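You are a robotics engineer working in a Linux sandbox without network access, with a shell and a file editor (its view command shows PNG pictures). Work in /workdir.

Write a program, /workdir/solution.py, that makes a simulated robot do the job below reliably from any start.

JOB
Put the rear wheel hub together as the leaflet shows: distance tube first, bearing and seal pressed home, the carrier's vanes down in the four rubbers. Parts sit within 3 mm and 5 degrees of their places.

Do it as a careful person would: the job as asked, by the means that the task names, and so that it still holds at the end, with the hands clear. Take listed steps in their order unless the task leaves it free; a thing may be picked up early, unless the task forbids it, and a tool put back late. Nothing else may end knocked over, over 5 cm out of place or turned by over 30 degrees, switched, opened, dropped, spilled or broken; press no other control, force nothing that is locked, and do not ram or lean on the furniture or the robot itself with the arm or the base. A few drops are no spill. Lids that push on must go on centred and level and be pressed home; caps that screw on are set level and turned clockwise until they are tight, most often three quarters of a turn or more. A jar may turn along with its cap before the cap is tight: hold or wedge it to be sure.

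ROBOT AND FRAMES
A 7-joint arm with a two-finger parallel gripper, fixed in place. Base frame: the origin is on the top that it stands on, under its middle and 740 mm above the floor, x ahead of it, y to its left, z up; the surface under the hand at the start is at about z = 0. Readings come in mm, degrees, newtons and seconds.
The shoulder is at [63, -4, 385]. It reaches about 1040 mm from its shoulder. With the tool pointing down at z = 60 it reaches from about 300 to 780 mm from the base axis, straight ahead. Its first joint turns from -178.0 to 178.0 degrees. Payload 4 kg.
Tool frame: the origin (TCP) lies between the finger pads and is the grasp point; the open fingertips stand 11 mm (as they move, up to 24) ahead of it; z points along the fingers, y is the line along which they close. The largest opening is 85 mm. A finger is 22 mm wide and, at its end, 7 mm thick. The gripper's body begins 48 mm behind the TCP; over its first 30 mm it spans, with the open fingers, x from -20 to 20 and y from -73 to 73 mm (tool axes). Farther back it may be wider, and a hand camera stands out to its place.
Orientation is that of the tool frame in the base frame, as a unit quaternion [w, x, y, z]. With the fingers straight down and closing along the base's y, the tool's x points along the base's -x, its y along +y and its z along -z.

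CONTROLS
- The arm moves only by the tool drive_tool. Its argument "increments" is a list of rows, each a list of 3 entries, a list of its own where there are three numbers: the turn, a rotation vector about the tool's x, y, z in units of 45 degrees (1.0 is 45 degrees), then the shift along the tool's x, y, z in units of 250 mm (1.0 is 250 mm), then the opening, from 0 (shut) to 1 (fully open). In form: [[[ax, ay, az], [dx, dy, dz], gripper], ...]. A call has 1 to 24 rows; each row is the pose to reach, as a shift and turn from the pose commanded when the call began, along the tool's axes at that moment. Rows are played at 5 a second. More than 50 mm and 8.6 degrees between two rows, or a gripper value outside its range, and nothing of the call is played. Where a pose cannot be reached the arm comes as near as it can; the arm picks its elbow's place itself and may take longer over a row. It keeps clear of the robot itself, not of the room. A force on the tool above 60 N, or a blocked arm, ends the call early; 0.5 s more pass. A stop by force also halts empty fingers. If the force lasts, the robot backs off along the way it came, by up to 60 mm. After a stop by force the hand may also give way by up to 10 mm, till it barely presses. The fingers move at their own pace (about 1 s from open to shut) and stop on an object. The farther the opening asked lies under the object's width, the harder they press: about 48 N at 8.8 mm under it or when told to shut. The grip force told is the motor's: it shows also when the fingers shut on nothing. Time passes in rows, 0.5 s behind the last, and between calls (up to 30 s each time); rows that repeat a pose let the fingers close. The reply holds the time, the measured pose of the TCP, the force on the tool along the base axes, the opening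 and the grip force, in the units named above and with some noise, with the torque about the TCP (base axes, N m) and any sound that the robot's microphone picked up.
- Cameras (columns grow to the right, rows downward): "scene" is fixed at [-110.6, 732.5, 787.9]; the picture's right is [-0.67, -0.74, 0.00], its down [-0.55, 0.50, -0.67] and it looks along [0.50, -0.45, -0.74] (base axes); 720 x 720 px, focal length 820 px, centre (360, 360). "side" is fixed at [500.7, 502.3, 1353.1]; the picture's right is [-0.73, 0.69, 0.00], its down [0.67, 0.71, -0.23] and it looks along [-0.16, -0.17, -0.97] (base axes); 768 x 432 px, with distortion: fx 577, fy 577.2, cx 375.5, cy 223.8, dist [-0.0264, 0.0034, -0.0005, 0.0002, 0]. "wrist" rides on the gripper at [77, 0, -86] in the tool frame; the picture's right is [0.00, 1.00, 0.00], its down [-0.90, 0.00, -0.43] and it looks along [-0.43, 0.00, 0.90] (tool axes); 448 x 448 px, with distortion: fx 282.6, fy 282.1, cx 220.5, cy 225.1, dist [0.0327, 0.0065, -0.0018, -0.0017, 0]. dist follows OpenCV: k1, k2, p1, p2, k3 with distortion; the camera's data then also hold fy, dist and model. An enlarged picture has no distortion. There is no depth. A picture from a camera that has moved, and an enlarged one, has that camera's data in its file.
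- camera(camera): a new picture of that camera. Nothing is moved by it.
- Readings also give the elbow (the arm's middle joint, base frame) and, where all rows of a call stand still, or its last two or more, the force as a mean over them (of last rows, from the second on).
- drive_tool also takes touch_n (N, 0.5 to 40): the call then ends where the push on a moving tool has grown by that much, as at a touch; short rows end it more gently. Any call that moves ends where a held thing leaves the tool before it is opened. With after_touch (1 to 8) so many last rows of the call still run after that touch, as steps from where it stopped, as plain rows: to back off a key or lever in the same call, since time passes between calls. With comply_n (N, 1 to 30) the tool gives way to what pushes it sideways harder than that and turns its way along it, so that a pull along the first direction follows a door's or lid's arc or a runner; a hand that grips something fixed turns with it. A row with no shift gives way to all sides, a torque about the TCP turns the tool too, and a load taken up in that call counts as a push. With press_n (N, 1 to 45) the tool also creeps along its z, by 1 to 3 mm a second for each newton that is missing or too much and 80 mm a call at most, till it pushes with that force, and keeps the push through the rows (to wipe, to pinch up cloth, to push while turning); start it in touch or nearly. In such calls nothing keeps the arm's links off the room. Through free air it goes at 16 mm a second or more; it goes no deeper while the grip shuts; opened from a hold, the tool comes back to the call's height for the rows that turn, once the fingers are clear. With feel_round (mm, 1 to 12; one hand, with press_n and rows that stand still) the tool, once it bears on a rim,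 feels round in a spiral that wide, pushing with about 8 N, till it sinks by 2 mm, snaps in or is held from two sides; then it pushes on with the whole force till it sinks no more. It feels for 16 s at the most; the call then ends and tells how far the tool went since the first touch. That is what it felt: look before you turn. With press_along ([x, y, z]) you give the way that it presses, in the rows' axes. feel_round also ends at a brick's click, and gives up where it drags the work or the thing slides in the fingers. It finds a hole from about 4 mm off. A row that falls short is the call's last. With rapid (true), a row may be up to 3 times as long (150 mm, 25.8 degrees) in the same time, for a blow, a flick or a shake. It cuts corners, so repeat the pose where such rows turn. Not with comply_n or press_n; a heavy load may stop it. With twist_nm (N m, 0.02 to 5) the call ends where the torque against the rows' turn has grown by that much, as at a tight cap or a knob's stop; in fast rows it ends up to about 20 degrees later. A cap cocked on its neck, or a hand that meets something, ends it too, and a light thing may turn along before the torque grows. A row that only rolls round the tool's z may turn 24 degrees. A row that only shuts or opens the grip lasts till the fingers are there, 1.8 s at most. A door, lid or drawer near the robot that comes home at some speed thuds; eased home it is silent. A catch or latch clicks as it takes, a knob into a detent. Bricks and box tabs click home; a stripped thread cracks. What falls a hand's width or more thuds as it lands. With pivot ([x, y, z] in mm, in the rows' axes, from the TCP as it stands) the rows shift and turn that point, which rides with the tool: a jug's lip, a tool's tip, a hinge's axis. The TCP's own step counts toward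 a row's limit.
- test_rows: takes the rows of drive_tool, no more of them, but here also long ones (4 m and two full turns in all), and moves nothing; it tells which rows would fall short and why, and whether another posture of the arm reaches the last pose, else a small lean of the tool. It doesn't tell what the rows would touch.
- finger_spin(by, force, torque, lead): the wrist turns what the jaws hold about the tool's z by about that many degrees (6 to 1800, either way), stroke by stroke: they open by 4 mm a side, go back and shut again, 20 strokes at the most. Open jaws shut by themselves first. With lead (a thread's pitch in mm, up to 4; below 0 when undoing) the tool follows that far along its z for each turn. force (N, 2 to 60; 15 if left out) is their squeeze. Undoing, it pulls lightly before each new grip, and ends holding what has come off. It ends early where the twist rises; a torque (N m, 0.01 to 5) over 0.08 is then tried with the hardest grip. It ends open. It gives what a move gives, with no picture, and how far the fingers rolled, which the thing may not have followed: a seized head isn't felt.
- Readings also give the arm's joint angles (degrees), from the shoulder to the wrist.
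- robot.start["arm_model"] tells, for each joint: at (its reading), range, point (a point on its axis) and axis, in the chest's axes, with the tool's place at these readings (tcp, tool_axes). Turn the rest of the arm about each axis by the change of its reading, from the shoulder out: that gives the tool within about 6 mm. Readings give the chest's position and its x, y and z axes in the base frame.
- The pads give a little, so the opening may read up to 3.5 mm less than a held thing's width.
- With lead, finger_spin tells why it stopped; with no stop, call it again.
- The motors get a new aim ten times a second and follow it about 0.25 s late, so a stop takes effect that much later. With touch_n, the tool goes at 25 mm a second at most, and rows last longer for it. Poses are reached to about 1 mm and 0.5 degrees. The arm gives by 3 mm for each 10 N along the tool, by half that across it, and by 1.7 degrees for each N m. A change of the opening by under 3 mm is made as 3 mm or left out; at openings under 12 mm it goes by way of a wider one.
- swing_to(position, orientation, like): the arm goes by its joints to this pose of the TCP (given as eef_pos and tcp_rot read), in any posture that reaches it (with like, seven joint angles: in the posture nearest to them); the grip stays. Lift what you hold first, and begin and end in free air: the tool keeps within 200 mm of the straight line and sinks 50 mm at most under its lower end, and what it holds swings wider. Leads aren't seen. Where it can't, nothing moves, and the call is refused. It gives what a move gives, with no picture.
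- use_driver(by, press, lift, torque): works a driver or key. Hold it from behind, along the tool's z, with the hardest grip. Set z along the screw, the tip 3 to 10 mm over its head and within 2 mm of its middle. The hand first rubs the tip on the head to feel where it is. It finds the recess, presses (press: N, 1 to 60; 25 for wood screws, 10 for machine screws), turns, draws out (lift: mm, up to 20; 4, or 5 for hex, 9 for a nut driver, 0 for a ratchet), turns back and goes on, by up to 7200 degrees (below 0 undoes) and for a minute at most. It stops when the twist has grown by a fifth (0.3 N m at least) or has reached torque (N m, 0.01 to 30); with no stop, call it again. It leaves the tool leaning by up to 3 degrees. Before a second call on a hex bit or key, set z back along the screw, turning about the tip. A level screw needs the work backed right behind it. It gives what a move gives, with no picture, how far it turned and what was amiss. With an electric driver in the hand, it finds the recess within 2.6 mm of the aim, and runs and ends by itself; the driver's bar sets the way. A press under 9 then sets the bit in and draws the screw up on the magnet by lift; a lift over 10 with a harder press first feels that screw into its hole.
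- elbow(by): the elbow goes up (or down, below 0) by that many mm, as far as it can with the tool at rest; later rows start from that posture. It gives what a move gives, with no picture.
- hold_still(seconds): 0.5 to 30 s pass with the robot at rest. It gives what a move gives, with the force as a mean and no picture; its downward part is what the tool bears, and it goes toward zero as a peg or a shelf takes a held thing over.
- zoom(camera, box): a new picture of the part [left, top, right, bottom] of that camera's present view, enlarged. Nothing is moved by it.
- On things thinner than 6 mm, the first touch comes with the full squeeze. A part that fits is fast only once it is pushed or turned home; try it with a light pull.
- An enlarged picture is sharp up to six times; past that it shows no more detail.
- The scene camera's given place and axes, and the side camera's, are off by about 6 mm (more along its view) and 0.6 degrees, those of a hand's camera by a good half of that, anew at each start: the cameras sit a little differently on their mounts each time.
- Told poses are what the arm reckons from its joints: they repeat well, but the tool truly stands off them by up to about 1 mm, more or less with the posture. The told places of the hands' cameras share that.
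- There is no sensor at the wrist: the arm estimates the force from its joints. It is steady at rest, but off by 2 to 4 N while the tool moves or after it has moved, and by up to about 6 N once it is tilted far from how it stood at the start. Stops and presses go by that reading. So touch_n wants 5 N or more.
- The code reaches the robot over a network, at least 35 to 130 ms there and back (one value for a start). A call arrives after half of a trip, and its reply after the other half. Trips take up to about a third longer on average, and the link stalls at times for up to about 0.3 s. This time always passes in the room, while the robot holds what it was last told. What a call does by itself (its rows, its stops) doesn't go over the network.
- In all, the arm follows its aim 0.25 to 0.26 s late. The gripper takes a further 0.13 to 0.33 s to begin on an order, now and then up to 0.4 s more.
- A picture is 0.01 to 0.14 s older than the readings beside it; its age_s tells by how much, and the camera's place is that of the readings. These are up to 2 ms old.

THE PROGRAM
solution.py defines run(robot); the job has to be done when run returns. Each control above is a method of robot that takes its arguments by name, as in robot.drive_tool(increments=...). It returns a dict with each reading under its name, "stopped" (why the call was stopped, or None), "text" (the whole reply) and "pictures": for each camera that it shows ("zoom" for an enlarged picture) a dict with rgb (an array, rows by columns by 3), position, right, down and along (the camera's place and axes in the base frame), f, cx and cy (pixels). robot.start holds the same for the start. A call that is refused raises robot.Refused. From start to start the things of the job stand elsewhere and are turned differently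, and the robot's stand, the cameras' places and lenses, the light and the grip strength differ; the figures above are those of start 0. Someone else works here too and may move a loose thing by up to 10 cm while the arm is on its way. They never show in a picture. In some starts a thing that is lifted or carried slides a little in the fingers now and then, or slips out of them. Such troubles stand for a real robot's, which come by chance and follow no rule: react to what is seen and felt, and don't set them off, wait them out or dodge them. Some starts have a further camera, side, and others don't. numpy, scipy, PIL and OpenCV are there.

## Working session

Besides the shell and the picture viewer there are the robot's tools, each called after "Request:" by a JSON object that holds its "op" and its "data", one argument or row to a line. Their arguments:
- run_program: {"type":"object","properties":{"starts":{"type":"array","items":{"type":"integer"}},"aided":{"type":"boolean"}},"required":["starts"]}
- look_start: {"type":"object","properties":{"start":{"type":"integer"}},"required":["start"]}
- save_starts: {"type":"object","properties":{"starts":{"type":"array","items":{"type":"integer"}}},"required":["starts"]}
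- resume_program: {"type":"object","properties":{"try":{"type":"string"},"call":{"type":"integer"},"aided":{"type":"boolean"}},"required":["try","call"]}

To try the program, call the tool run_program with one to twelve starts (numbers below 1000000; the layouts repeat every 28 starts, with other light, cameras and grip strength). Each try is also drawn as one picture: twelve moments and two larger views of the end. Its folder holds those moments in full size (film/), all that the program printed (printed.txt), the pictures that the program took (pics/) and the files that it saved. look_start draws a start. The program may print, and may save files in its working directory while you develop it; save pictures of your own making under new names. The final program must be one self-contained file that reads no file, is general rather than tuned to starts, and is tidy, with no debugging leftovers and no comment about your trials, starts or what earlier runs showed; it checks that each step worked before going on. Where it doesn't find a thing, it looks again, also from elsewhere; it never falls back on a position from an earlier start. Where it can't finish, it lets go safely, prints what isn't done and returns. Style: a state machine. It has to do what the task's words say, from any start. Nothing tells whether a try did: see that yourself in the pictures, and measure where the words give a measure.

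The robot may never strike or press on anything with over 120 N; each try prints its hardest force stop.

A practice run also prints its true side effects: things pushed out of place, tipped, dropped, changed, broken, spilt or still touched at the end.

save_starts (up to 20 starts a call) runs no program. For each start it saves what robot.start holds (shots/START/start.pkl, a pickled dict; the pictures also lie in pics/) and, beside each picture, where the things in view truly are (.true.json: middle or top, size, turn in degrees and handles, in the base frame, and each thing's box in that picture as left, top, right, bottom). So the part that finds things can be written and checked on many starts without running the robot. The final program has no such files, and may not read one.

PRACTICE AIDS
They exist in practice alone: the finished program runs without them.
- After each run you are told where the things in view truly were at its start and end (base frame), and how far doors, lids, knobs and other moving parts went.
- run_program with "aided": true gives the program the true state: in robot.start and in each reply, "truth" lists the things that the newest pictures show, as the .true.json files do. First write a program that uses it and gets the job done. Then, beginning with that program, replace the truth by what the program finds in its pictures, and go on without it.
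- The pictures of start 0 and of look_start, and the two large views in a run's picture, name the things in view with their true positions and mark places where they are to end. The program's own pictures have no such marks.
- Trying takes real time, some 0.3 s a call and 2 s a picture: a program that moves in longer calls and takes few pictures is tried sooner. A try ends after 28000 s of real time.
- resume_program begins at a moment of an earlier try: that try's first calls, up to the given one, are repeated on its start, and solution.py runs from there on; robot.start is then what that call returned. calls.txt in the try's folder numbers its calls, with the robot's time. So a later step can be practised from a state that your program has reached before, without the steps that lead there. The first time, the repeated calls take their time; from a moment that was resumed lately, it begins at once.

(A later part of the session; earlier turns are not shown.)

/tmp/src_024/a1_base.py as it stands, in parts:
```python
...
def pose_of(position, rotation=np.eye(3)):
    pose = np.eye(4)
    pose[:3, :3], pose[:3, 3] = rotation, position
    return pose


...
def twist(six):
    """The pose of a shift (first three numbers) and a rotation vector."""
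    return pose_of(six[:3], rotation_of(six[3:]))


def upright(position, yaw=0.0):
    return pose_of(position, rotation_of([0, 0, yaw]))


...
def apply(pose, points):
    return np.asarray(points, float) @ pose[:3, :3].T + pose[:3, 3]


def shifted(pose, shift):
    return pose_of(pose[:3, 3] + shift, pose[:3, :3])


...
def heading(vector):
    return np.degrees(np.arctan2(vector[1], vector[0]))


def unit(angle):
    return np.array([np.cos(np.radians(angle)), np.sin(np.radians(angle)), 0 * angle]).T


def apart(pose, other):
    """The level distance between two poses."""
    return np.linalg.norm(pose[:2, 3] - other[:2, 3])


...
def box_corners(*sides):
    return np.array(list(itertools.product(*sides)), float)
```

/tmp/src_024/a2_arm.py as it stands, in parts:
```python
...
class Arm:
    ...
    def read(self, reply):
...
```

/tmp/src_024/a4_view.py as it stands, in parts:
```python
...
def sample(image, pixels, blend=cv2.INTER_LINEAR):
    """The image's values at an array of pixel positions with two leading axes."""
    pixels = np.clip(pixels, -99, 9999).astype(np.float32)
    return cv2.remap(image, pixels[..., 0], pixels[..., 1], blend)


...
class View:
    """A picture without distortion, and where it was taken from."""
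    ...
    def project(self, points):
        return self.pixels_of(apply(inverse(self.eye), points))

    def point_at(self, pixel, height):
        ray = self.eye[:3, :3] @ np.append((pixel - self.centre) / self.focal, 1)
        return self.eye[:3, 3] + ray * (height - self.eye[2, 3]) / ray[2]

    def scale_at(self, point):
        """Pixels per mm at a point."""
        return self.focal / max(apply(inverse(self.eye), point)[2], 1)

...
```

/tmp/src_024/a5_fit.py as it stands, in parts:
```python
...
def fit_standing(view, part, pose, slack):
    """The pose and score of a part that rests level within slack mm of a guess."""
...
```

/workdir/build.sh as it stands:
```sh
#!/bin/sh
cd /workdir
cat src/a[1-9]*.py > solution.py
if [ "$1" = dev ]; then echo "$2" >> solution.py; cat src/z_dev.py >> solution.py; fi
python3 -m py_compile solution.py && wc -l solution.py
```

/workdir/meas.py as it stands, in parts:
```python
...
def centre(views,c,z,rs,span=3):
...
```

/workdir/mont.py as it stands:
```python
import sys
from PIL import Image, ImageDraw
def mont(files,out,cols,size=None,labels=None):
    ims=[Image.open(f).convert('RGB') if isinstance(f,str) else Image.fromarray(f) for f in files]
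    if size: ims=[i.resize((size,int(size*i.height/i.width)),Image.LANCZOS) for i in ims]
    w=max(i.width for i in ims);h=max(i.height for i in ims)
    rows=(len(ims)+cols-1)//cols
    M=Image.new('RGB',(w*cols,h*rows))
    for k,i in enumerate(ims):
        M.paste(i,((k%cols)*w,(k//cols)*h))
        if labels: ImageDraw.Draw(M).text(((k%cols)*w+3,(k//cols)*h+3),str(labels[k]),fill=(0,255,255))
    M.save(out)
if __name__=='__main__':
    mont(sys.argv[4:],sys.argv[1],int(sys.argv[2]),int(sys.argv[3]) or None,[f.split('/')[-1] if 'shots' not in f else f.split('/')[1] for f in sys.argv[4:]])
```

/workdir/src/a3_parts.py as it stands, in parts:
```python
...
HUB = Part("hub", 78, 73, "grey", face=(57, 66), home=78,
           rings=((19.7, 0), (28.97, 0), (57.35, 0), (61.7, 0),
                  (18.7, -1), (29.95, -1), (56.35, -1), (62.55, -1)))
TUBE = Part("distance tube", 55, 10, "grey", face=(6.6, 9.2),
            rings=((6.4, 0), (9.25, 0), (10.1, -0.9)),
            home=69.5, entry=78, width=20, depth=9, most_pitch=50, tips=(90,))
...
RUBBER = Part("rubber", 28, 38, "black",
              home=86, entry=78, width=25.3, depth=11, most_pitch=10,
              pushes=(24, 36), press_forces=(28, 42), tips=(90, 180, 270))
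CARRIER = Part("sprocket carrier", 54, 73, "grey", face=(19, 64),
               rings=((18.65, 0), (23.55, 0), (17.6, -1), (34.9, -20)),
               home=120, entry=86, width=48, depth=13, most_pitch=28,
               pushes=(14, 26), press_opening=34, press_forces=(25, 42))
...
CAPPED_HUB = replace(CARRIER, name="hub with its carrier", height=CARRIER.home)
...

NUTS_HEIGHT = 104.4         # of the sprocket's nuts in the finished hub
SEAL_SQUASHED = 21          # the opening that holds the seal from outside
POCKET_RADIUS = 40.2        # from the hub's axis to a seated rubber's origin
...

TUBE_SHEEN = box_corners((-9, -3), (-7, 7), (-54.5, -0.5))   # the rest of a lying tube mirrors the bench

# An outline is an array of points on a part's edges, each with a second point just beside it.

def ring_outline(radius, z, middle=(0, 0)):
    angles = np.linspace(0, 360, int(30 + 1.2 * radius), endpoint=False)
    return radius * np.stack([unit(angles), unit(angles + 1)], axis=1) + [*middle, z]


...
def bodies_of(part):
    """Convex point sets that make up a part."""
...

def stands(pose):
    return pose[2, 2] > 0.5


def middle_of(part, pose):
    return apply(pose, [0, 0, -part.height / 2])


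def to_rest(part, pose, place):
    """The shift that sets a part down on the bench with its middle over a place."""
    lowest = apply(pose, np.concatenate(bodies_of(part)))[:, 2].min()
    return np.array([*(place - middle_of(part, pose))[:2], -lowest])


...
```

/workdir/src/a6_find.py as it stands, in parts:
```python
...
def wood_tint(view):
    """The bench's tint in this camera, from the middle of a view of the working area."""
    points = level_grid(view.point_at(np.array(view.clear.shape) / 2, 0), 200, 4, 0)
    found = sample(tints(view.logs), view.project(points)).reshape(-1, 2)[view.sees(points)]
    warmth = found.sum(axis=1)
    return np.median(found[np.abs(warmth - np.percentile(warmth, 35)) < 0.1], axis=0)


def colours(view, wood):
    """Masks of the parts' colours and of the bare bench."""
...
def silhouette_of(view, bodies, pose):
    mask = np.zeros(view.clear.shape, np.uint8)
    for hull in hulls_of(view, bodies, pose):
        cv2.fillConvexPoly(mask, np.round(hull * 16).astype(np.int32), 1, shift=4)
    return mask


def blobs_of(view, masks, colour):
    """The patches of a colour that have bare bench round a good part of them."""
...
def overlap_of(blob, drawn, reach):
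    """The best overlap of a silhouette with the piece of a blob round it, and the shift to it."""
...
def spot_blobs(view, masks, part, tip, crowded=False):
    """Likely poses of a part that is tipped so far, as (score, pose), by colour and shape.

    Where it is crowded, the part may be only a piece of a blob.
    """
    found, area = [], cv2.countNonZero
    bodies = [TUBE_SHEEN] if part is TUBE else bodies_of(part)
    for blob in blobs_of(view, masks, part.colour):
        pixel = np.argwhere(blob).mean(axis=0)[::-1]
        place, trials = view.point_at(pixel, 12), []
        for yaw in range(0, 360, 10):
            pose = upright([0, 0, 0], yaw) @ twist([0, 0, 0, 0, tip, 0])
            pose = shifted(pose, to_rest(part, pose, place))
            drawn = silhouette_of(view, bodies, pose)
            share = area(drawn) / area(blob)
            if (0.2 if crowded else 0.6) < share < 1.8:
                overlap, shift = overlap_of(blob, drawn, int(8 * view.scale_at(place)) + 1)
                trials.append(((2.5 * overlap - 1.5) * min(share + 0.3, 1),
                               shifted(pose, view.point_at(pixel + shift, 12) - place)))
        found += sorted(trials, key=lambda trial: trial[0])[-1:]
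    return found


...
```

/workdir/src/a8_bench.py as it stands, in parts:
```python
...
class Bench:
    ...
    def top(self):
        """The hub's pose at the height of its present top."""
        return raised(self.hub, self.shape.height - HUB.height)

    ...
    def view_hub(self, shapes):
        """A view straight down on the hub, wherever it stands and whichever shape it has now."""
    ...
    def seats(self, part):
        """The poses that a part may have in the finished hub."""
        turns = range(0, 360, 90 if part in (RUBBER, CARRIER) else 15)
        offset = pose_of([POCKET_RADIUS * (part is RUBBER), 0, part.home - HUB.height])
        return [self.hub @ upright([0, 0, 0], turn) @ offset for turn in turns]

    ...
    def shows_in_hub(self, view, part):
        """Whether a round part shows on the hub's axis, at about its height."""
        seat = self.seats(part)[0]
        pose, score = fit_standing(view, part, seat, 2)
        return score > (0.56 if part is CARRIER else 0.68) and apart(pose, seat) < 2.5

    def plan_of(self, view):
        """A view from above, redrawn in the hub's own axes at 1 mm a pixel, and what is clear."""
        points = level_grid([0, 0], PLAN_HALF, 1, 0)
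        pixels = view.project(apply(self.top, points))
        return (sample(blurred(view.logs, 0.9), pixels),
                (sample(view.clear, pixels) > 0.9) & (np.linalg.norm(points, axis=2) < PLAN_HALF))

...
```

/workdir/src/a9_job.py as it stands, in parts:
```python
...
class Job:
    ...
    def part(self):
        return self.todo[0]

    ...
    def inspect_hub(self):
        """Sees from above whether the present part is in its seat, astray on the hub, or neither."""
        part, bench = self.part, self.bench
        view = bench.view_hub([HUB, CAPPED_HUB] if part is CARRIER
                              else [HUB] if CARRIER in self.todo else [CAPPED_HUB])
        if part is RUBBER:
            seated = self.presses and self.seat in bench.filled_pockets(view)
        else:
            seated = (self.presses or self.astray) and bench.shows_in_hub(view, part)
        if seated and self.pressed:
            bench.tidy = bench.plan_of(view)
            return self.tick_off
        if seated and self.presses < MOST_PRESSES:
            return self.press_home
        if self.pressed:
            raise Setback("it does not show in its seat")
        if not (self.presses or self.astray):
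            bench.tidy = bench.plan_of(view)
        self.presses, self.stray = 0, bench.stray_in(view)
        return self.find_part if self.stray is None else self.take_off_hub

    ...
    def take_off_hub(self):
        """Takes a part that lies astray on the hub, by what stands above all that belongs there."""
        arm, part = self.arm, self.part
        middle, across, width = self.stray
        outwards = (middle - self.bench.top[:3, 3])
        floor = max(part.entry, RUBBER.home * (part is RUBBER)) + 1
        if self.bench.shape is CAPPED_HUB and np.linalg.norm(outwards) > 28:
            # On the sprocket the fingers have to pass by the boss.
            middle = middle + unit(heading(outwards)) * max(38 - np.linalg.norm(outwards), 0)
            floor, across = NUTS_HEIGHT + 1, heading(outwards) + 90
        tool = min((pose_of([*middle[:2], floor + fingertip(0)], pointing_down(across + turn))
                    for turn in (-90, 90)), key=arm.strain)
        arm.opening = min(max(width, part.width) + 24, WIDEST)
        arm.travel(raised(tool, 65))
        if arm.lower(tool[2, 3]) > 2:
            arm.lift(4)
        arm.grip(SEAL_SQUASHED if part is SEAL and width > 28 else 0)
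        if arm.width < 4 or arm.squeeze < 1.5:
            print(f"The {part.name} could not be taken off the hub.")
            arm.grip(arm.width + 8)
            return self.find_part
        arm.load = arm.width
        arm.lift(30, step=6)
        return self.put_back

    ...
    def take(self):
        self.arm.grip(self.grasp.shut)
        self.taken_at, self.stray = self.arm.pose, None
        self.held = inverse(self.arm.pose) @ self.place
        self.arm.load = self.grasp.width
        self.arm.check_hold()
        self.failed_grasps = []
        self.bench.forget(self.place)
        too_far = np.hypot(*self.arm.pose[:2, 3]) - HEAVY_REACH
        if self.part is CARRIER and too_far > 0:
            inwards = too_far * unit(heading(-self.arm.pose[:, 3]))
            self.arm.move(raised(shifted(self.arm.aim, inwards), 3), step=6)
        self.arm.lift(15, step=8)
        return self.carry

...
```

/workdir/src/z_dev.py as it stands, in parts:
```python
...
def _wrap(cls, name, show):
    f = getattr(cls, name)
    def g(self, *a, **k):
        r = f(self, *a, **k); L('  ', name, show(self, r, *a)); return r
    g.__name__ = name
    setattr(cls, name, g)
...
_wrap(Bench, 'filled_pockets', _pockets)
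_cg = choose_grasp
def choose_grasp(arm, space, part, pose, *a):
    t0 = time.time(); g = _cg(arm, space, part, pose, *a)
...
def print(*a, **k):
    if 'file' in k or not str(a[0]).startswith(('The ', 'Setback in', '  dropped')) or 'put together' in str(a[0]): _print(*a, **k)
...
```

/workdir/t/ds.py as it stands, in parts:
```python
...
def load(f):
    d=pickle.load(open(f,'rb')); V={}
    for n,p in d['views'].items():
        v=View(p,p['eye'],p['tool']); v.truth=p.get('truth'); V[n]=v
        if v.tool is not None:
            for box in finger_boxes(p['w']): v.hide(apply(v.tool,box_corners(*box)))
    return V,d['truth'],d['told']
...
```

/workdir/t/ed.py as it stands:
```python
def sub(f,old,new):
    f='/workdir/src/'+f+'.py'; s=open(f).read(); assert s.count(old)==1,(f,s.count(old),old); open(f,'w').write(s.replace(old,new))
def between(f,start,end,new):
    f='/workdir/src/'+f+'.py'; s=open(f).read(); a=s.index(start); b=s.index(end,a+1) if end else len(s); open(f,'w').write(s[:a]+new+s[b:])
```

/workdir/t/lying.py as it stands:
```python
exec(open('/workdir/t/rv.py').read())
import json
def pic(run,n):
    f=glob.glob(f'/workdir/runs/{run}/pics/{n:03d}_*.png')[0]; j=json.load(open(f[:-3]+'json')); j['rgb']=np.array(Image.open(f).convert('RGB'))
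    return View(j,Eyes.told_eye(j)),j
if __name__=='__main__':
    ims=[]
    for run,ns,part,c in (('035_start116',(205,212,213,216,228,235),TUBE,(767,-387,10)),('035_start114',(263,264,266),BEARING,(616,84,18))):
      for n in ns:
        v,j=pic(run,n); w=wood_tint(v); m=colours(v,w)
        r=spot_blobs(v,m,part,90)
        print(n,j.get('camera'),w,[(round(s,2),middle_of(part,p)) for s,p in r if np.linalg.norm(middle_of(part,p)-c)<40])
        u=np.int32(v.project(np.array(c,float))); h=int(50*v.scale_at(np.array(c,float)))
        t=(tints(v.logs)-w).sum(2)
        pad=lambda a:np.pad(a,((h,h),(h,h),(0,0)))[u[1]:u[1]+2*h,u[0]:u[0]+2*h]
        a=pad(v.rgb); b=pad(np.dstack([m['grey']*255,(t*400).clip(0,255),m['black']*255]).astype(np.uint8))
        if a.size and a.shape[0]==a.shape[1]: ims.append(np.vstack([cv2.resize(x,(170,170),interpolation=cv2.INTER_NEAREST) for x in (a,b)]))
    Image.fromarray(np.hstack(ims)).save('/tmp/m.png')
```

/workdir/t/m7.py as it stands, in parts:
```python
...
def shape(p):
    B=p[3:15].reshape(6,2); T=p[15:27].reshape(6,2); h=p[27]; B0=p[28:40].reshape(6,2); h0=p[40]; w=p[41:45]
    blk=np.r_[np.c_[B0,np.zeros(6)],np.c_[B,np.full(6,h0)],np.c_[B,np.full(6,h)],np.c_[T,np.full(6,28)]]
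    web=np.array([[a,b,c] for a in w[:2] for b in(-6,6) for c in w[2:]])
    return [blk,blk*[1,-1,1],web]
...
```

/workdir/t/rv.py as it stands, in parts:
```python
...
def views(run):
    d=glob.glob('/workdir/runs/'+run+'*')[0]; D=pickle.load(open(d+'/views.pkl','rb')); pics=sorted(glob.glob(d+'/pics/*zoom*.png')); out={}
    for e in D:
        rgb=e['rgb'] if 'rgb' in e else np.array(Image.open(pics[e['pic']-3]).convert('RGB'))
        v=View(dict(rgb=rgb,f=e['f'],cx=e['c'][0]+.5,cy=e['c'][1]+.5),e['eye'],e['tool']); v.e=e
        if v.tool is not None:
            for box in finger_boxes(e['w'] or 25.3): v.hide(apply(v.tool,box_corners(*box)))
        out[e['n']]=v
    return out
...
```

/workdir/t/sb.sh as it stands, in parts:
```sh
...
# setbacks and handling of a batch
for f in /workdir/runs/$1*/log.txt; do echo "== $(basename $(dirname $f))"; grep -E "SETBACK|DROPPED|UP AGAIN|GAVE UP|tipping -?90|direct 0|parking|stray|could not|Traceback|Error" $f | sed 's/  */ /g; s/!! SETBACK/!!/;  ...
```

View /tmp/m.png

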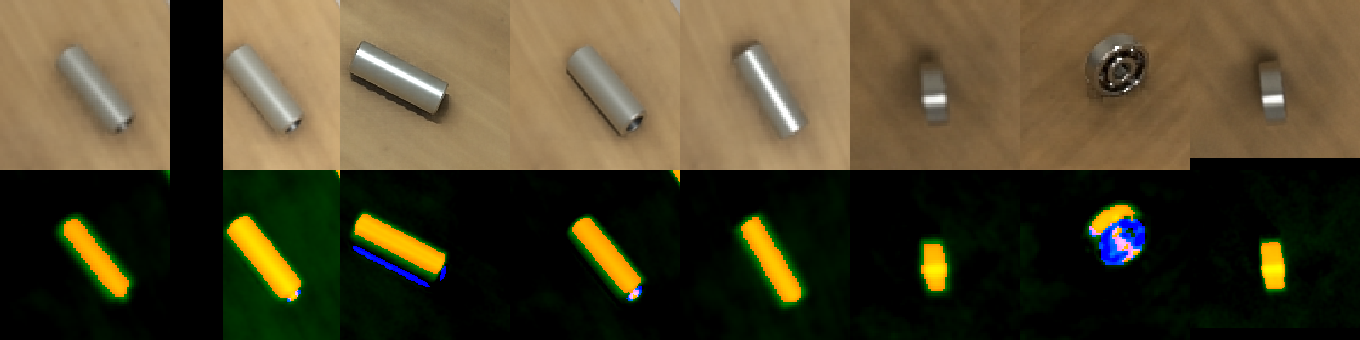

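```bash
cd /workdir && cat > t/lying2.py <<'E'
exec(open('/workdir/t/lying.py').read().replace("__name__=='__main__'","False"))
data=[]
for d in sorted(glob.glob('/workdir/runs/0[23]*')):
    if not os.path.exists(d+'/views.pkl') or 'blob tube' not in open(d+'/log.txt').read().replace('distance ',''): continue
    D=pickle.load(open(d+'/views.pkl','rb')); pics=sorted(glob.glob(d+'/pics/*zoom*.png'))
    seen=set()
    for e in D:
        if e['tag']!='blob_tube': continue
        T=[t for t in e['truth'] if 'tube' in t['name'] and t['tilt']>80]
        if not T: continue
        c=np.array(T[0]['centre'],float)
        if tuple(c[:2]//10) in seen: continue
        seen.add(tuple(c[:2]//10))
        for k in range(e['pic']-3-11,e['pic']-2):
            if k<0: continue
            v,j=pic(os.path.basename(d),int(os.path.basename(pics[k])[:3]))
            u=v.project(c); sc=v.scale_at(c)
            if (u>35*sc).all() and (u<np.array(v.clear.shape[::-1])-35*sc).all():
                w=wood_tint(v); m=colours(v,w)
                data.append((os.path.basename(d),k,v,m,c))
for n in (205,212,213,216,228):
    v,j=pic('035_start116',n); data.append(('116',n,v,colours(v,wood_tint(v)),np.array([767,-387,10.])))
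pickle.dump([(a,b,dict(rgb=v.rgb,f=v.focal,cx=v.centre[0]+.5,cy=v.centre[1]+.5),v.eye,m,c) for a,b,v,m,c in data],open('/tmp/lying.pkl','wb')); print(len(data))
E
python3 t/lying2.py 2>&1 | tail -3
cat > t/lying3.py <<'E'
exec(open('/workdir/t/rv.py').read())
data=[(a,b,View(p,eye),m,c) for a,b,p,eye,m,c in pickle.load(open('/tmp/lying.pkl','rb'))]
def run(view,masks,part,sheens,step):
    found, area = [], cv2.countNonZero
    for blob in blobs_of(view, masks, part.colour):
        pixel = np.argwhere(blob).mean(axis=0)[::-1]
        place, trials = view.point_at(pixel, 12), []
        for yaw,b in itertools.product(range(0, 180, step),sheens):
            pose = upright([0, 0, 0], yaw) @ twist([0, 0, 0, 0, 90, 0])
            pose = shifted(pose, to_rest(part, pose, place))
            drawn = silhouette_of(view, [b], pose)
            share = area(drawn) / area(blob)
            if 0.6 < share < 1.8:
                overlap, shift = overlap_of(blob, drawn, int(8 * view.scale_at(place)) + 1)
                trials.append(((2.5 * overlap - 1.5) * min(share + 0.3, 1), shifted(pose, view.point_at(pixel + shift, 12) - place)))
        found += sorted(trials, key=lambda trial: trial[0])[-1:]
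    return found
B=lambda x,w:box_corners(x,(-w,w),(-54.5,-.5))
V={'now':([B((-9,-3),7)],10),'now5':([B((-9,-3),7)],5),'thin5':([B((-8,-5),6.5)],5),'three5':([B((-8,-5),w) for w in (5,6.5,8)],5),'three10':([B((-8,-5),w) for w in (5,6.5,8)],10)}
R={k:[] for k in V};F={k:[] for k in V};E={k:[] for k in V}
for a,b,v,m,c in data:
    for k,(sh,st) in V.items():
        r=run(v,m,TUBE,sh,st); d=[np.linalg.norm(middle_of(TUBE,p)-c) for s,p in r]
        R[k].append(max([s for (s,p),x in zip(r,d) if x<25],default=-1)); F[k]+=[s for (s,p),x in zip(r,d) if x>=25]
ok=np.array(R['three5'])>-1
print(len(data),ok.sum())
for k in V: print(k,np.percentile(np.array(R[k])[ok],[3,10,25,50,75,90]),'last',np.round(R[k][-5:],2),'false>.3',(np.array(F[k])>.3).sum(),'>.5',(np.array(F[k])>.5).sum())
E
time python3 t/lying3.py
```

```text
        ~~~^^^^^^^^^^^^^^^^^^^^^^^^^^^^^^^^^^^^^^^^^^^^^^^^^^^^^^^^
  File "<string>", line 4, in pic
IndexError: list index out of rangeTraceback (most recent call last):
  File "/workdir/t/lying3.py", line 2, in <module>
    data=[(a,b,View(p,eye),m,c) for a,b,p,eye,m,c in pickle.load(open('/tmp/lying.pkl','rb'))]
                                                                 ~~~~^^^^^^^^^^^^^^^^^^^^^^^
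FileNotFoundError: [Errno 2] No such file or directory: '/tmp/lying.pkl'

real	0m0.281s
user	0m0.446s
sys	0m0.028s
```

```bash
cd /workdir && sed -i "s/int(os.path.basename(pics\[k\])\[:3\])/int(os.path.basename(pics[k]).split('_')[0])/; s/pics=sorted(glob.glob(d+'\/pics\/\*zoom\*.png'))/pics=sorted(glob.glob(d+'\/pics\/*zoom*.png'),key=lambda f:int(os.path.basename(f).split('_')[0]))/" t/lying2.py t/rv.py && python3 t/lying2.py 2>&1 | tail -3 && time python3 t/lying3.py
```

```text
98
98 65
now [-1.    0.36  0.51  0.61  0.69  0.77] last [0.17 0.75 0.47 0.35 0.37] false>.3 27 >.5 22
now5 [-1.    0.37  0.55  0.75  0.8   0.86] last [0.22 0.75 0.5  0.37 0.37] false>.3 27 >.5 22
thin5 [-0.7   0.47  0.66  0.76  0.8   0.84] last [0.4  0.62 0.76 0.64 0.51] false>.3 29 >.5 24
three5 [-0.67  0.63  0.72  0.77  0.8   0.85] last [0.64 0.73 0.76 0.64 0.62] false>.3 33 >.5 29
three10 [-0.67  0.57  0.59  0.64  0.75  0.79] last [0.63 0.73 0.76 0.64 0.6 ] false>.3 33 >.5 29
real	1m3.533s
user	1m3.487s
sys	0m0.336s
```

```bash
cd /workdir && sed -n '/def inspect_hub/,/def find_part/p' src_bak6/a9_job.py; cat t/ed.py; grep -h "CARRY sprocket" -A6 runs/0[23]*/log.txt | grep -c SETBACK;  grep -l "RECOVER sprocket" runs/*/log.txt
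```

```text
    def inspect_hub(self):
        """Sees from above whether the present part is in the hub."""
        shapes = ([HUB, CAPPED_HUB] if self.part is CARRIER
                  else [HUB] if CARRIER in self.todo else [CAPPED_HUB])
        view = self.bench.view_hub(shapes)
        if self.part is CARRIER:
            inside = self.bench.shape is CAPPED_HUB and (
                not self.pressed or self.bench.shows_in_hub(view, CARRIER))
        elif self.part is RUBBER:
            fresh = self.bench.filled_pockets(view) - self.pockets
            if fresh and self.seat not in fresh:
                self.seat, self.pressed = min(fresh), False
            inside = bool(fresh)
        else:
            inside = self.over_hub and self.bench.shows_in_hub(view, self.part)
        if inside:
            return self.tick_off if self.pressed else self.press_home
        if self.pressed:
            self.pressed = False
            raise Setback("it does not show in its seat")
        return self.find_part

    def tick_off(self):
        part = self.todo.pop(0)
        print(f"The {part.name} is in its place.")
        if part is RUBBER:
            self.pockets.add(self.seat)
        self.setbacks = self.parkings = self.searches = 0
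        self.over_hub = self.pressed = False
        return self.find_part if self.todo else self.withdraw

    def find_part(self):
def sub(f,old,new):
    f='/workdir/src/'+f+'.py'; s=open(f).read(); assert s.count(old)==1,(f,s.count(old),old); open(f,'w').write(s.replace(old,new))
def between(f,start,end,new):
    f='/workdir/src/'+f+'.py'; s=open(f).read(); a=s.index(start); b=s.index(end,a+1) if end else len(s); open(f,'w').write(s[:a]+new+s[b:])
5
runs/017_start8/log.txt
runs/018_start0/log.txt
runs/018_start8/log.txt
runs/020_start5/log.txt
runs/020_start7/log.txt
runs/023_start13/log.txt
runs/024_start30/log.txt
runs/025_start38/log.txt
runs/025_start56/log.txt
runs/025_start57/log.txt
runs/026_start86/log.txt
runs/034_start94/log.txt
runs/034_start95/log.txt
runs/034_start97/log.txt
```

```bash
cd /workdir && for f in $(grep -l "RECOVER sprocket" runs/02[4-9]*/log.txt runs/03*/log.txt); do echo "== $f"; grep -B4 "RECOVER sprocket" $f | grep -vE "note|turn" | cut -c1-170; done
```

```text
== runs/024_start30/log.txt
 623.2    settle res [-0.2  0.  -0.7] [0.2 0.1 0.3]
 623.2 INSERT sprocket carrier call 444
 624.9    lower left 20.5 push -2.9 at [441.7 166.  147.1] off [1.  0.2] stopped in row 6: the force on
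 624.9 !! SETBACK it does not go into its seat
 624.9 RECOVER sprocket carrier call 445
--
 642.4    settle res [-0.5 -0.3 -0.6] [-0.1 -0.1  0.3]
 642.4 INSERT sprocket carrier call 460
 644.2    lower left 19.6 push -7.4 at [442.8 166.7 146.2] off [1.4 0.8] stopped in row 6: the force on
 644.2 !! SETBACK it does not go into its seat
 644.2 RECOVER sprocket carrier call 461
--
 715.5    lower left 18.2 push 2.1 at [442.5 167.  156. ] off [0.4 0.8] stopped in row 8: the force on
 718.1    press (25,) z 153.5 push 25.0  
 720.7    press (42,) z 153.3 push 41.6  
 722.6 !! SETBACK it stands 11.0 mm proud
 722.6 RECOVER sprocket carrier call 511
--
 737.7    lower left 18.5 push 2.6 at [447.4 166.1 156.3] off [0.5 0.3] stopped in row 7: the force on
 740.3    press (25,) z 156.2 push 24.9  
 742.9    press (42,) z 155.8 push 43.6  
 744.8 !! SETBACK it stands 13.5 mm proud
 744.8 RECOVER sprocket carrier call 525
--
 761.6    press (25,) z 149.7 push 1.9  
 762.8    ~ drive_tool heard  stop stopped in row 3: the held thing left the tool; the commanded pose is now the measured one w 32.5 [450.4, 169.5, 145.0]
 762.8    press (42,) z 145.0 push 3.8  stopped in row 3: the held thing left the tool; the commande
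 765.4 !! SETBACK it stands 2.7 mm proud
 765.4 RECOVER sprocket carrier call 540
== runs/025_start38/log.txt
1119.0    settle res [ 0.1  0.3 -0.1] [ 0.1 -0.   0.2]
1119.0 INSERT sprocket carrier call 716
1120.7    lower left 21.9 push -6.7 at [ 424.9 -269.5  151.4] off [-0.7 -0.9] stopped in row 5: the force on
1120.7 !! SETBACK it does not go into its seat
1120.7 RECOVER sprocket carrier call 717
== runs/025_start56/log.txt
 690.9 TAKE sprocket carrier call 451
 692.8    grip (0.0,) w 48.0 f 41 
 694.5    ~ drive_tool heard  stop stopped in row 4: the held thing left the tool; the commanded pose is now the measured one w 33.5 [112.3, 305.5, 79.0]
 694.5 !! SETBACK it is not in the fingers
 694.5 RECOVER sprocket carrier call 453
== runs/025_start57/log.txt
 541.8 CARRY sprocket carrier call 423
 544.1    ~ drive_tool heard thud
stopped in row 8: the held thing left the too stop stopped in row 8: the held thing left the tool; the commanded pose is now the measured one w 22.8 [783.0, -185.3, 206.1
 544.1 !! SETBACK it is not in the fingers
 544.1 RECOVER sprocket carrier call 424
== runs/026_start86/log.txt
 457.7 TAKE sprocket carrier call 333
 459.5    grip (0.0,) w 48.0 f 42 
 461.2    ~ drive_tool heard  stop stopped in row 3: the held thing left the tool; the commanded pose is now the measured one w 14.0 [628.2, 331.3, 78.2]
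 461.2 !! SETBACK it is not in the fingers
 461.2 RECOVER sprocket carrier call 335
== runs/034_start94/log.txt
 526.9    travel [ 666.4 -176.2   92.2] y-6.9 l0.3 q [-21  63 -11  62  12  56   3]
 526.9    fit_standing sprocket carrier [ 664.1 -171.5   54. ] y23.2 l0.0 moved [-2.6  5.2  0. ] s0.05 err [20.1 70.5  0. ] yaw -64.0 tilt 0 f062
 526.9 !! SETBACK it is no longer where it was
 526.9 RECOVER sprocket carrier call 382
== runs/034_start95/log.txt
 479.1    travel [588.7 299.4  91.6] y14.1 l0.2 q [ 36  60  13  70 -14  52  -7]
 479.1    fit_standing sprocket carrier [584.4 296.1  54. ] y14.1 l0.0 moved [-5.  -3.5  0. ] s0.06 err [-48.6 -49.9   0. ] yaw 102.0 tilt 0 f060
 479.1 !! SETBACK it is no longer where it was
 479.1 RECOVER sprocket carrier call 347
== runs/034_start97/log.txt
 508.8    grip (0.0,) w 48.0 f 41 
 510.0 CARRY sprocket carrier call 358
 511.6    ~ drive_tool heard  stop stopped in row 5: the held thing left the tool; the commanded pose is now the measured one w 16.8 [669.9, -228.0, 160.5]
 511.6 !! SETBACK it is not in the fingers
 511.6 RECOVER sprocket carrier call 359
--
 564.2    settle res [-0.1 -0.4  0.5] [-0.1 -0.1  0.2]
 564.2    fit_held sprocket carrier [ 457.3 -236.4  147.5] y-26.1 l0.3 moved [ 1.1 -0.3 -0. ] s0.28 err [ 1.2 -0.3  2.5] yaw 151.0 tilt 1 f068
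 564.2 !! SETBACK it cannot be made out in the hand
 564.2 RECOVER sprocket carrier call 404
 566.7    grip (0.0,) w 47.6 f 40 
 566.7 CARRY sprocket carrier call 405
 568.1    fit_held sprocket carrier [ 456.8 -236.7  198. ] y-26.1 l0.3 moved [ 0.6 -0.2 -0. ] s0.22 err [ 0.7 -0.5  3. ] yaw 151.0 tilt 1 f069
 568.1 !! SETBACK it cannot be made out in the hand
 568.1 RECOVER sprocket carrier call 407
--
 608.5 CARRY sprocket carrier call 432
 610.7    ~ drive_tool heard thud
stopped in row 8: the held thing left the too stop stopped in row 8: the held thing left the tool; the commanded pose is now the measured one w 25.7 [666.6, -234.4, 206.2
 610.7 !! SETBACK it is not in the fingers
 610.7 RECOVER sprocket carrier call 433
```

```bash
cd /workdir && python3 - <<'E'
exec(open('/workdir/t/ed.py').read())
sub('a3_parts','''TUBE_SHEEN = box_corners((-9, -3), (-7, 7), (-54.5, -0.5))   # the rest of a lying tube mirrors the bench

''','')
sub('a3_parts','''NUTS_HEIGHT = 104.4         # of the sprocket's nuts in the finished hub
''','''SPROCKET_HEIGHT, NUTS_HEIGHT = 97.5, 104.4      # of their tops in the finished hub
''')
sub('a3_parts','''def stands(pose):''','''def patches_of(part):
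    """Sets of bodies that may show in a fallen part's colour; bare steel mirrors the bench."""
    if part.colour != "grey":
        return [bodies_of(part)]
    return [[box_corners((-0.8, -0.5), (-half, half), (-1, 0))
             * [part.radius, part.radius, part.height - 1] - [0, 0, 0.5]] for half in (0.5, 0.65, 0.8)]


def stands(pose):''')
between('a6_find','''    bodies = [TUBE_SHEEN]''','''            pose = upright([0, 0, 0], yaw) @''','''    yaws = range(0, 360, 10) if part.sided else range(0, 180, 5)
    for blob in blobs_of(view, masks, part.colour):
        pixel = np.argwhere(blob).mean(axis=0)[::-1]
        place, trials = view.point_at(pixel, 12), []
        for yaw, bodies in itertools.product(yaws, patches_of(part)):
''')
between('a8_bench','''        pose, score = fit_standing(view, part, seat, 2)''','''    def plan_of''','''        pose, score = fit_standing(view, part, seat, 2)
        face = view.project(apply(pose, ring_outline(np.mean(part.face), 0)))
        tinted = part.colour == "grey" or sample(
            colours(view, self.wood["wrist"])[part.colour], face).mean() > 0.4
        return tinted and score > (0.56 if part is CARRIER else 0.68) and apart(pose, seat) < 2.5

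''')
sub('a9_job','''        view = bench.view_hub([HUB, CAPPED_HUB] if part is CARRIER
                              else [HUB] if CARRIER in self.todo else [CAPPED_HUB])
''','''        capped = CARRIER not in self.todo or (part is CARRIER and self.pressed)
        view = bench.view_hub([CAPPED_HUB] if capped else [HUB] + [CAPPED_HUB] * (part is CARRIER))
''')
between('a9_job','''        outwards = (middle - self.bench.top''','''        tool = min((pose_of([*middle[:2], floor''','''        outwards = heading(middle - self.bench.top[:3, 3])
        radius = apart(pose_of(middle), self.bench.top)
        floor = max(part.entry, RUBBER.home * (part is RUBBER)) + 1
        if self.bench.shape is CAPPED_HUB and radius > 28:
            # On the sprocket the fingers have to pass by the boss, and over or by the nuts.
            least, floor = (64, SPROCKET_HEIGHT + 2) if radius > 48 else (38, NUTS_HEIGHT + 1)
            middle, across = middle + unit(outwards) * max(least - radius, 0), outwards + 90
''')
sub('a9_job','''        self.taken_at, self.stray = self.arm.pose, None
''','''        self.taken_at, self.stray, self.astray = self.arm.pose, None, False
''')
sub('z_dev','''_cg = choose_grasp
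''','''def _shows(s, r, view, part):
    face = view.project(apply(s.seats(part)[0], ring_outline(np.mean(part.face), 0)))
    return '%s %s tint %.2f' % (part.name, r, sample(colours(view, s.wood["wrist"])[part.colour], face).mean())
_wrap(Bench, 'shows_in_hub', _shows)
_cg = choose_grasp
''')
E
./build.sh dev "HUBDROPS = dict(sprocket=1, carrier=1, seal=2, collar=2)"; python3 t/lying.py
```

```text
2018 solution.py
205 None [-0.19 -0.31] [(0.64, array([ 761.96, -389.83,   10.  ]))]
212 None [-0.28 -0.31] [(0.73, array([ 762.27, -389.96,   10.  ]))]
213 None [-0.16 -0.32] [(0.76, array([ 750.81, -392.89,   10.  ]))]
216 None [-0.19 -0.33] [(0.64, array([ 761.99, -390.96,   10.  ]))]
228 None [-0.19 -0.31] [(0.62, array([ 765.48, -386.79,   10.  ]))]
235 None [ 0.03 -0.03] []
263 None [-0.24 -0.4 ] [(0.67, array([613.93,  86.14,  18.5 ]))]
264 None [-0.25 -0.44] [(0.23, array([622.15, 106.44,  18.5 ]))]
266 None [-0.24 -0.41] [(0.76, array([614.19,  86.13,  18.5 ]))]
```

Request:
{"op": "run_program", "data": {
  "starts": [119,120,121,122,123,124],
  "aided": true
}}

```text
start 119: the program ran to its end; ended at 820 s after 644 calls; force stops 0; side effects: none; picture: runs/036_start119/film.png
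truly, at the start (base frame, mm): rear wheel hub middle [460.0, 113.0, 39.0], turned 144.0 degrees; long distance tube middle [586.0, 192.0, 28.0], turned 124.0 degrees; sprocket carrier middle [705.0, 407.0, 27.0], turned 78.0 degrees; gold axle collar middle [499.0, -36.0, 13.0], turned -25.0 degrees; black damper rubber middle [376.0, 211.0, 14.0], turned -56.0 degrees; black damper rubber middle [381.0, -132.0, 14.0], turned 129.0 degrees; black damper rubber middle [585.0, 70.0, 14.0], turned 139.0 degrees; black damper rubber middle [311.0, 7.0, 14.0], turned -49.0 degrees; wheel bearing middle [596.0, 312.0, 6.0], turned 32.0 degrees; brown dust seal middle [504.0, 322.0, 5.0], turned -60.0 degrees; leaflet middle [265.0, 370.0, 133.0], turned 48.0 degrees
truly, at the end (base frame, mm): rear wheel hub middle [415.0, 81.0, 39.0], turned 139.0 degrees; long distance tube middle [416.0, 81.0, 42.0], turned 102.0 degrees; sprocket carrier middle [504.0, 119.0, 73.0], turned 126.0 degrees; gold axle collar middle [499.0, -36.0, 13.0], turned -25.0 degrees; black damper rubber middle [446.0, 55.0, 72.0], turned -41.0 degrees; black damper rubber middle [442.0, 112.0, 72.0], turned 49.0 degrees; black damper rubber middle [385.0, 108.0, 72.0], turned 139.0 degrees; black damper rubber middle [389.0, 51.0, 72.0], turned -131.0 degrees; wheel bearing middle [415.0, 81.0, 76.0], turned 36.0 degrees; brown dust seal middle [504.0, 322.0, 5.0], turned -60.0 degrees
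Not done: sprocket carrier, dust seal, collar.
clock 812 calls 644 pics 290 real 900

start 120: the program ran to its end; ended at 667 s after 464 calls; force stops 0; side effects: none; picture: runs/036_start120/film.png
truly, at the start (base frame, mm): rear wheel hub middle [509.0, 175.0, 39.0], turned 45.0 degrees; long distance tube middle [486.0, 21.0, 28.0], turned -31.0 degrees; sprocket carrier middle [626.0, 379.0, 27.0], turned -69.0 degrees; gold axle collar middle [585.0, -4.0, 13.0], turned 84.0 degrees; black damper rubber middle [363.0, 135.0, 14.0], turned -124.0 degrees; black damper rubber middle [325.0, -112.0, 14.0], turned -7.0 degrees; black damper rubber middle [401.0, -3.0, 14.0], turned -142.0 degrees; black damper rubber middle [313.0, 60.0, 14.0], turned -33.0 degrees; wheel bearing middle [608.0, 56.0, 6.0], turned 32.0 degrees; brown dust seal middle [677.0, 146.0, 5.0], turned 172.0 degrees
truly, at the end (base frame, mm): rear wheel hub middle [509.0, 174.0, 39.0], turned 45.0 degrees; long distance tube middle [509.0, 174.0, 42.0], turned -25.0 degrees; sprocket carrier middle [447.0, 236.0, 57.0], turned -45.0 degrees; gold axle collar middle [585.0, -4.0, 13.0], turned 84.0 degrees; black damper rubber middle [481.0, 203.0, 72.0], turned 134.0 degrees; black damper rubber middle [538.0, 203.0, 72.0], turned 43.0 degrees; black damper rubber middle [538.0, 146.0, 72.0], turned -45.0 degrees; black damper rubber middle [481.0, 145.0, 72.0], turned -134.0 degrees; wheel bearing middle [509.0, 174.0, 76.0], turned 50.0 degrees; brown dust seal middle [677.0, 146.0, 5.0], turned 172.0 degrees; leaflet middle [306.0, 390.0, 133.0], turned 21.0 degrees
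Not done: sprocket carrier, dust seal, collar.
clock 667 calls 464 pics 95 real 566

start 121: the program ran to its end; ended at 815 s after 655 calls; force stops 0; side effects: none; picture: runs/036_start121/film.png
truly, at the start (base frame, mm): rear wheel hub middle [448.0, -272.0, 39.0], turned 4.0 degrees; long distance tube middle [538.0, -399.0, 28.0], turned 141.0 degrees; sprocket carrier middle [660.0, -207.0, 27.0], turned 132.0 degrees; gold axle collar middle [165.0, -230.0, 13.0], turned 68.0 degrees; black damper rubber middle [269.0, -149.0, 14.0], turned 63.0 degrees; black damper rubber middle [265.0, -285.0, 14.0], turned 171.0 degrees; black damper rubber middle [174.0, -299.0, 14.0], turned -57.0 degrees; black damper rubber middle [468.0, -135.0, 14.0], turned 63.0 degrees; wheel bearing middle [759.0, -372.0, 6.0], turned -20.0 degrees; brown dust seal middle [657.0, -375.0, 5.0], turned -116.0 degrees; leaflet middle [454.0, 41.0, 133.0], turned -10.0 degrees
truly, at the end (base frame, mm): rear wheel hub middle [448.0, -272.0, 39.0], turned 4.0 degrees; long distance tube middle [449.0, -272.0, 42.0], turned 149.0 degrees; sprocket carrier middle [193.0, -295.0, 27.0], turned 94.0 degrees; gold axle collar middle [151.0, -214.0, 13.0], turned 69.0 degrees; black damper rubber middle [409.0, -275.0, 72.0], turned -177.0 degrees; black damper rubber middle [451.0, -313.0, 72.0], turned -85.0 degrees; black damper rubber middle [489.0, -270.0, 72.0], turned 4.0 degrees; black damper rubber middle [446.0, -232.0, 72.0], turned 94.0 degrees; wheel bearing middle [448.0, -272.0, 76.0], turned -26.0 degrees; brown dust seal middle [657.0, -375.0, 5.0], turned -116.0 degrees
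Not done: sprocket carrier, dust seal, collar.
clock 807 calls 655 pics 330 real 918

start 122: the program ran to its end; ended at 1016 s after 750 calls; force stops 0; side effects: none; picture: runs/036_start122/film.png
truly, at the start (base frame, mm): rear wheel hub middle [427.0, -270.0, 39.0], turned 175.0 degrees; long distance tube middle [328.0, -425.0, 28.0], turned -80.0 degrees; sprocket carrier middle [667.0, -177.0, 27.0], turned -67.0 degrees; gold axle collar middle [609.0, -381.0, 13.0], turned 89.0 degrees; black damper rubber middle [266.0, -350.0, 14.0], turned -165.0 degrees; black damper rubber middle [265.0, -269.0, 14.0], turned -95.0 degrees; black damper rubber middle [205.0, -193.0, 14.0], turned -66.0 degrees; black damper rubber middle [194.0, -37.0, 14.0], turned 83.0 degrees; wheel bearing middle [671.0, -355.0, 6.0], turned -54.0 degrees; brown dust seal middle [429.0, -398.0, 5.0], turned 17.0 degrees; leaflet middle [469.0, 68.0, 133.0], turned 5.0 degrees
truly, at the end (base frame, mm): rear wheel hub middle [405.0, -262.0, 39.0], turned 177.0 degrees; long distance tube middle [406.0, -262.0, 42.0], turned -54.0 degrees; sprocket carrier middle [483.0, -302.0, 72.0], turned -107.0 degrees; gold axle collar middle [609.0, -381.0, 13.0], turned 89.0 degrees; black damper rubber middle [365.0, -260.0, 72.0], turned 177.0 degrees; black damper rubber middle [408.0, -222.0, 72.0], turned 86.0 degrees; black damper rubber middle [403.0, -302.0, 72.0], turned -92.0 degrees; black damper rubber middle [446.0, -265.0, 72.0], turned -3.0 degrees; wheel bearing middle [405.0, -262.0, 76.0], turned -57.0 degrees; brown dust seal middle [429.0, -398.0, 5.0], turned 17.0 degrees
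Not done: sprocket carrier, dust seal, collar.
clock 1006 calls 750 pics 343 real 1087

start 123: the program ran to its end; ended at 1078 s after 757 calls; force stops 0; side effects: none; picture: runs/036_start123/film.png
truly, at the start (base frame, mm): rear wheel hub middle [418.0, 180.0, 39.0], turned 146.0 degrees; long distance tube middle [726.0, 233.0, 28.0], turned -128.0 degrees; sprocket carrier middle [590.0, 299.0, 27.0], turned 104.0 degrees; gold axle collar middle [559.0, -48.0, 13.0], turned -82.0 degrees; black damper rubber middle [507.0, 33.0, 14.0], turned -58.0 degrees; black damper rubber middle [331.0, -144.0, 14.0], turned 121.0 degrees; black damper rubber middle [370.0, 9.0, 14.0], turned -110.0 degrees; black damper rubber middle [225.0, 15.0, 14.0], turned -45.0 degrees; wheel bearing middle [593.0, 101.0, 6.0], turned 151.0 degrees; brown dust seal middle [778.0, 315.0, 5.0], turned 66.0 degrees; leaflet middle [263.0, 337.0, 133.0], turned 47.0 degrees
truly, at the end (base frame, mm): rear wheel hub middle [346.0, 133.0, 39.0], turned 143.0 degrees; long distance tube middle [346.0, 132.0, 42.0], turned -124.0 degrees; sprocket carrier middle [345.0, 132.0, 93.0], turned -37.0 degrees; gold axle collar middle [559.0, -48.0, 13.0], turned -82.0 degrees; black damper rubber middle [322.0, 101.0, 72.0], turned -127.0 degrees; black damper rubber middle [314.0, 157.0, 72.0], turned 143.0 degrees; black damper rubber middle [378.0, 109.0, 72.0], turned -36.0 degrees; black damper rubber middle [370.0, 165.0, 72.0], turned 53.0 degrees; wheel bearing middle [346.0, 133.0, 76.0], turned 160.0 degrees; brown dust seal middle [296.0, 136.0, 102.0], turned 108.0 degrees
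Not done: dust seal, collar.
clock 1071 calls 757 pics 290 real 1092

start 124: the program ran to its end; ended at 1073 s after 752 calls; force stops 0; side effects: none; picture: runs/036_start124/film.png
truly, at the start (base frame, mm): rear wheel hub middle [251.0, 407.0, 39.0], turned 19.0 degrees; long distance tube middle [412.0, 611.0, 28.0], turned -58.0 degrees; sprocket carrier middle [199.0, 700.0, 27.0], turned -105.0 degrees; gold axle collar middle [247.0, 137.0, 13.0], turned 37.0 degrees; black damper rubber middle [114.0, 387.0, 14.0], turned 6.0 degrees; black damper rubber middle [280.0, 228.0, 14.0], turned 67.0 degrees; black damper rubber middle [383.0, 194.0, 14.0], turned -13.0 degrees; black damper rubber middle [391.0, 349.0, 14.0], turned -7.0 degrees; wheel bearing middle [345.0, 582.0, 6.0], turned -178.0 degrees; brown dust seal middle [351.0, 648.0, 5.0], turned 179.0 degrees
truly, at the end (base frame, mm): rear wheel hub middle [251.0, 407.0, 39.0], turned 19.0 degrees; long distance tube middle [251.0, 406.0, 42.0], turned -52.0 degrees; sprocket carrier middle [251.0, 407.0, 93.0], turned -160.0 degrees; gold axle collar middle [247.0, 137.0, 13.0], turned 37.0 degrees; black damper rubber middle [264.0, 369.0, 72.0], turned -70.0 degrees; black damper rubber middle [213.0, 394.0, 72.0], turned -161.0 degrees; black damper rubber middle [289.0, 421.0, 72.0], turned 20.0 degrees; black damper rubber middle [237.0, 445.0, 72.0], turned 110.0 degrees; wheel bearing middle [251.0, 407.0, 76.0], turned -172.0 degrees; brown dust seal middle [244.0, 357.0, 102.0], turned 161.0 degrees; leaflet middle [-89.0, 462.0, 133.0], turned 100.0 degrees; white guide shoe middle [246.0, -30.0, 9.0], turned 180.0 degrees; black flange nut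 middle [155.0, -40.0, 7.0], turned 90.0 degrees; white guide shoe middle [246.0, -80.0, 9.0], turned 180.0 degrees
Not done: dust seal, collar.
clock 1073 calls 752 pics 264 real 1056
```

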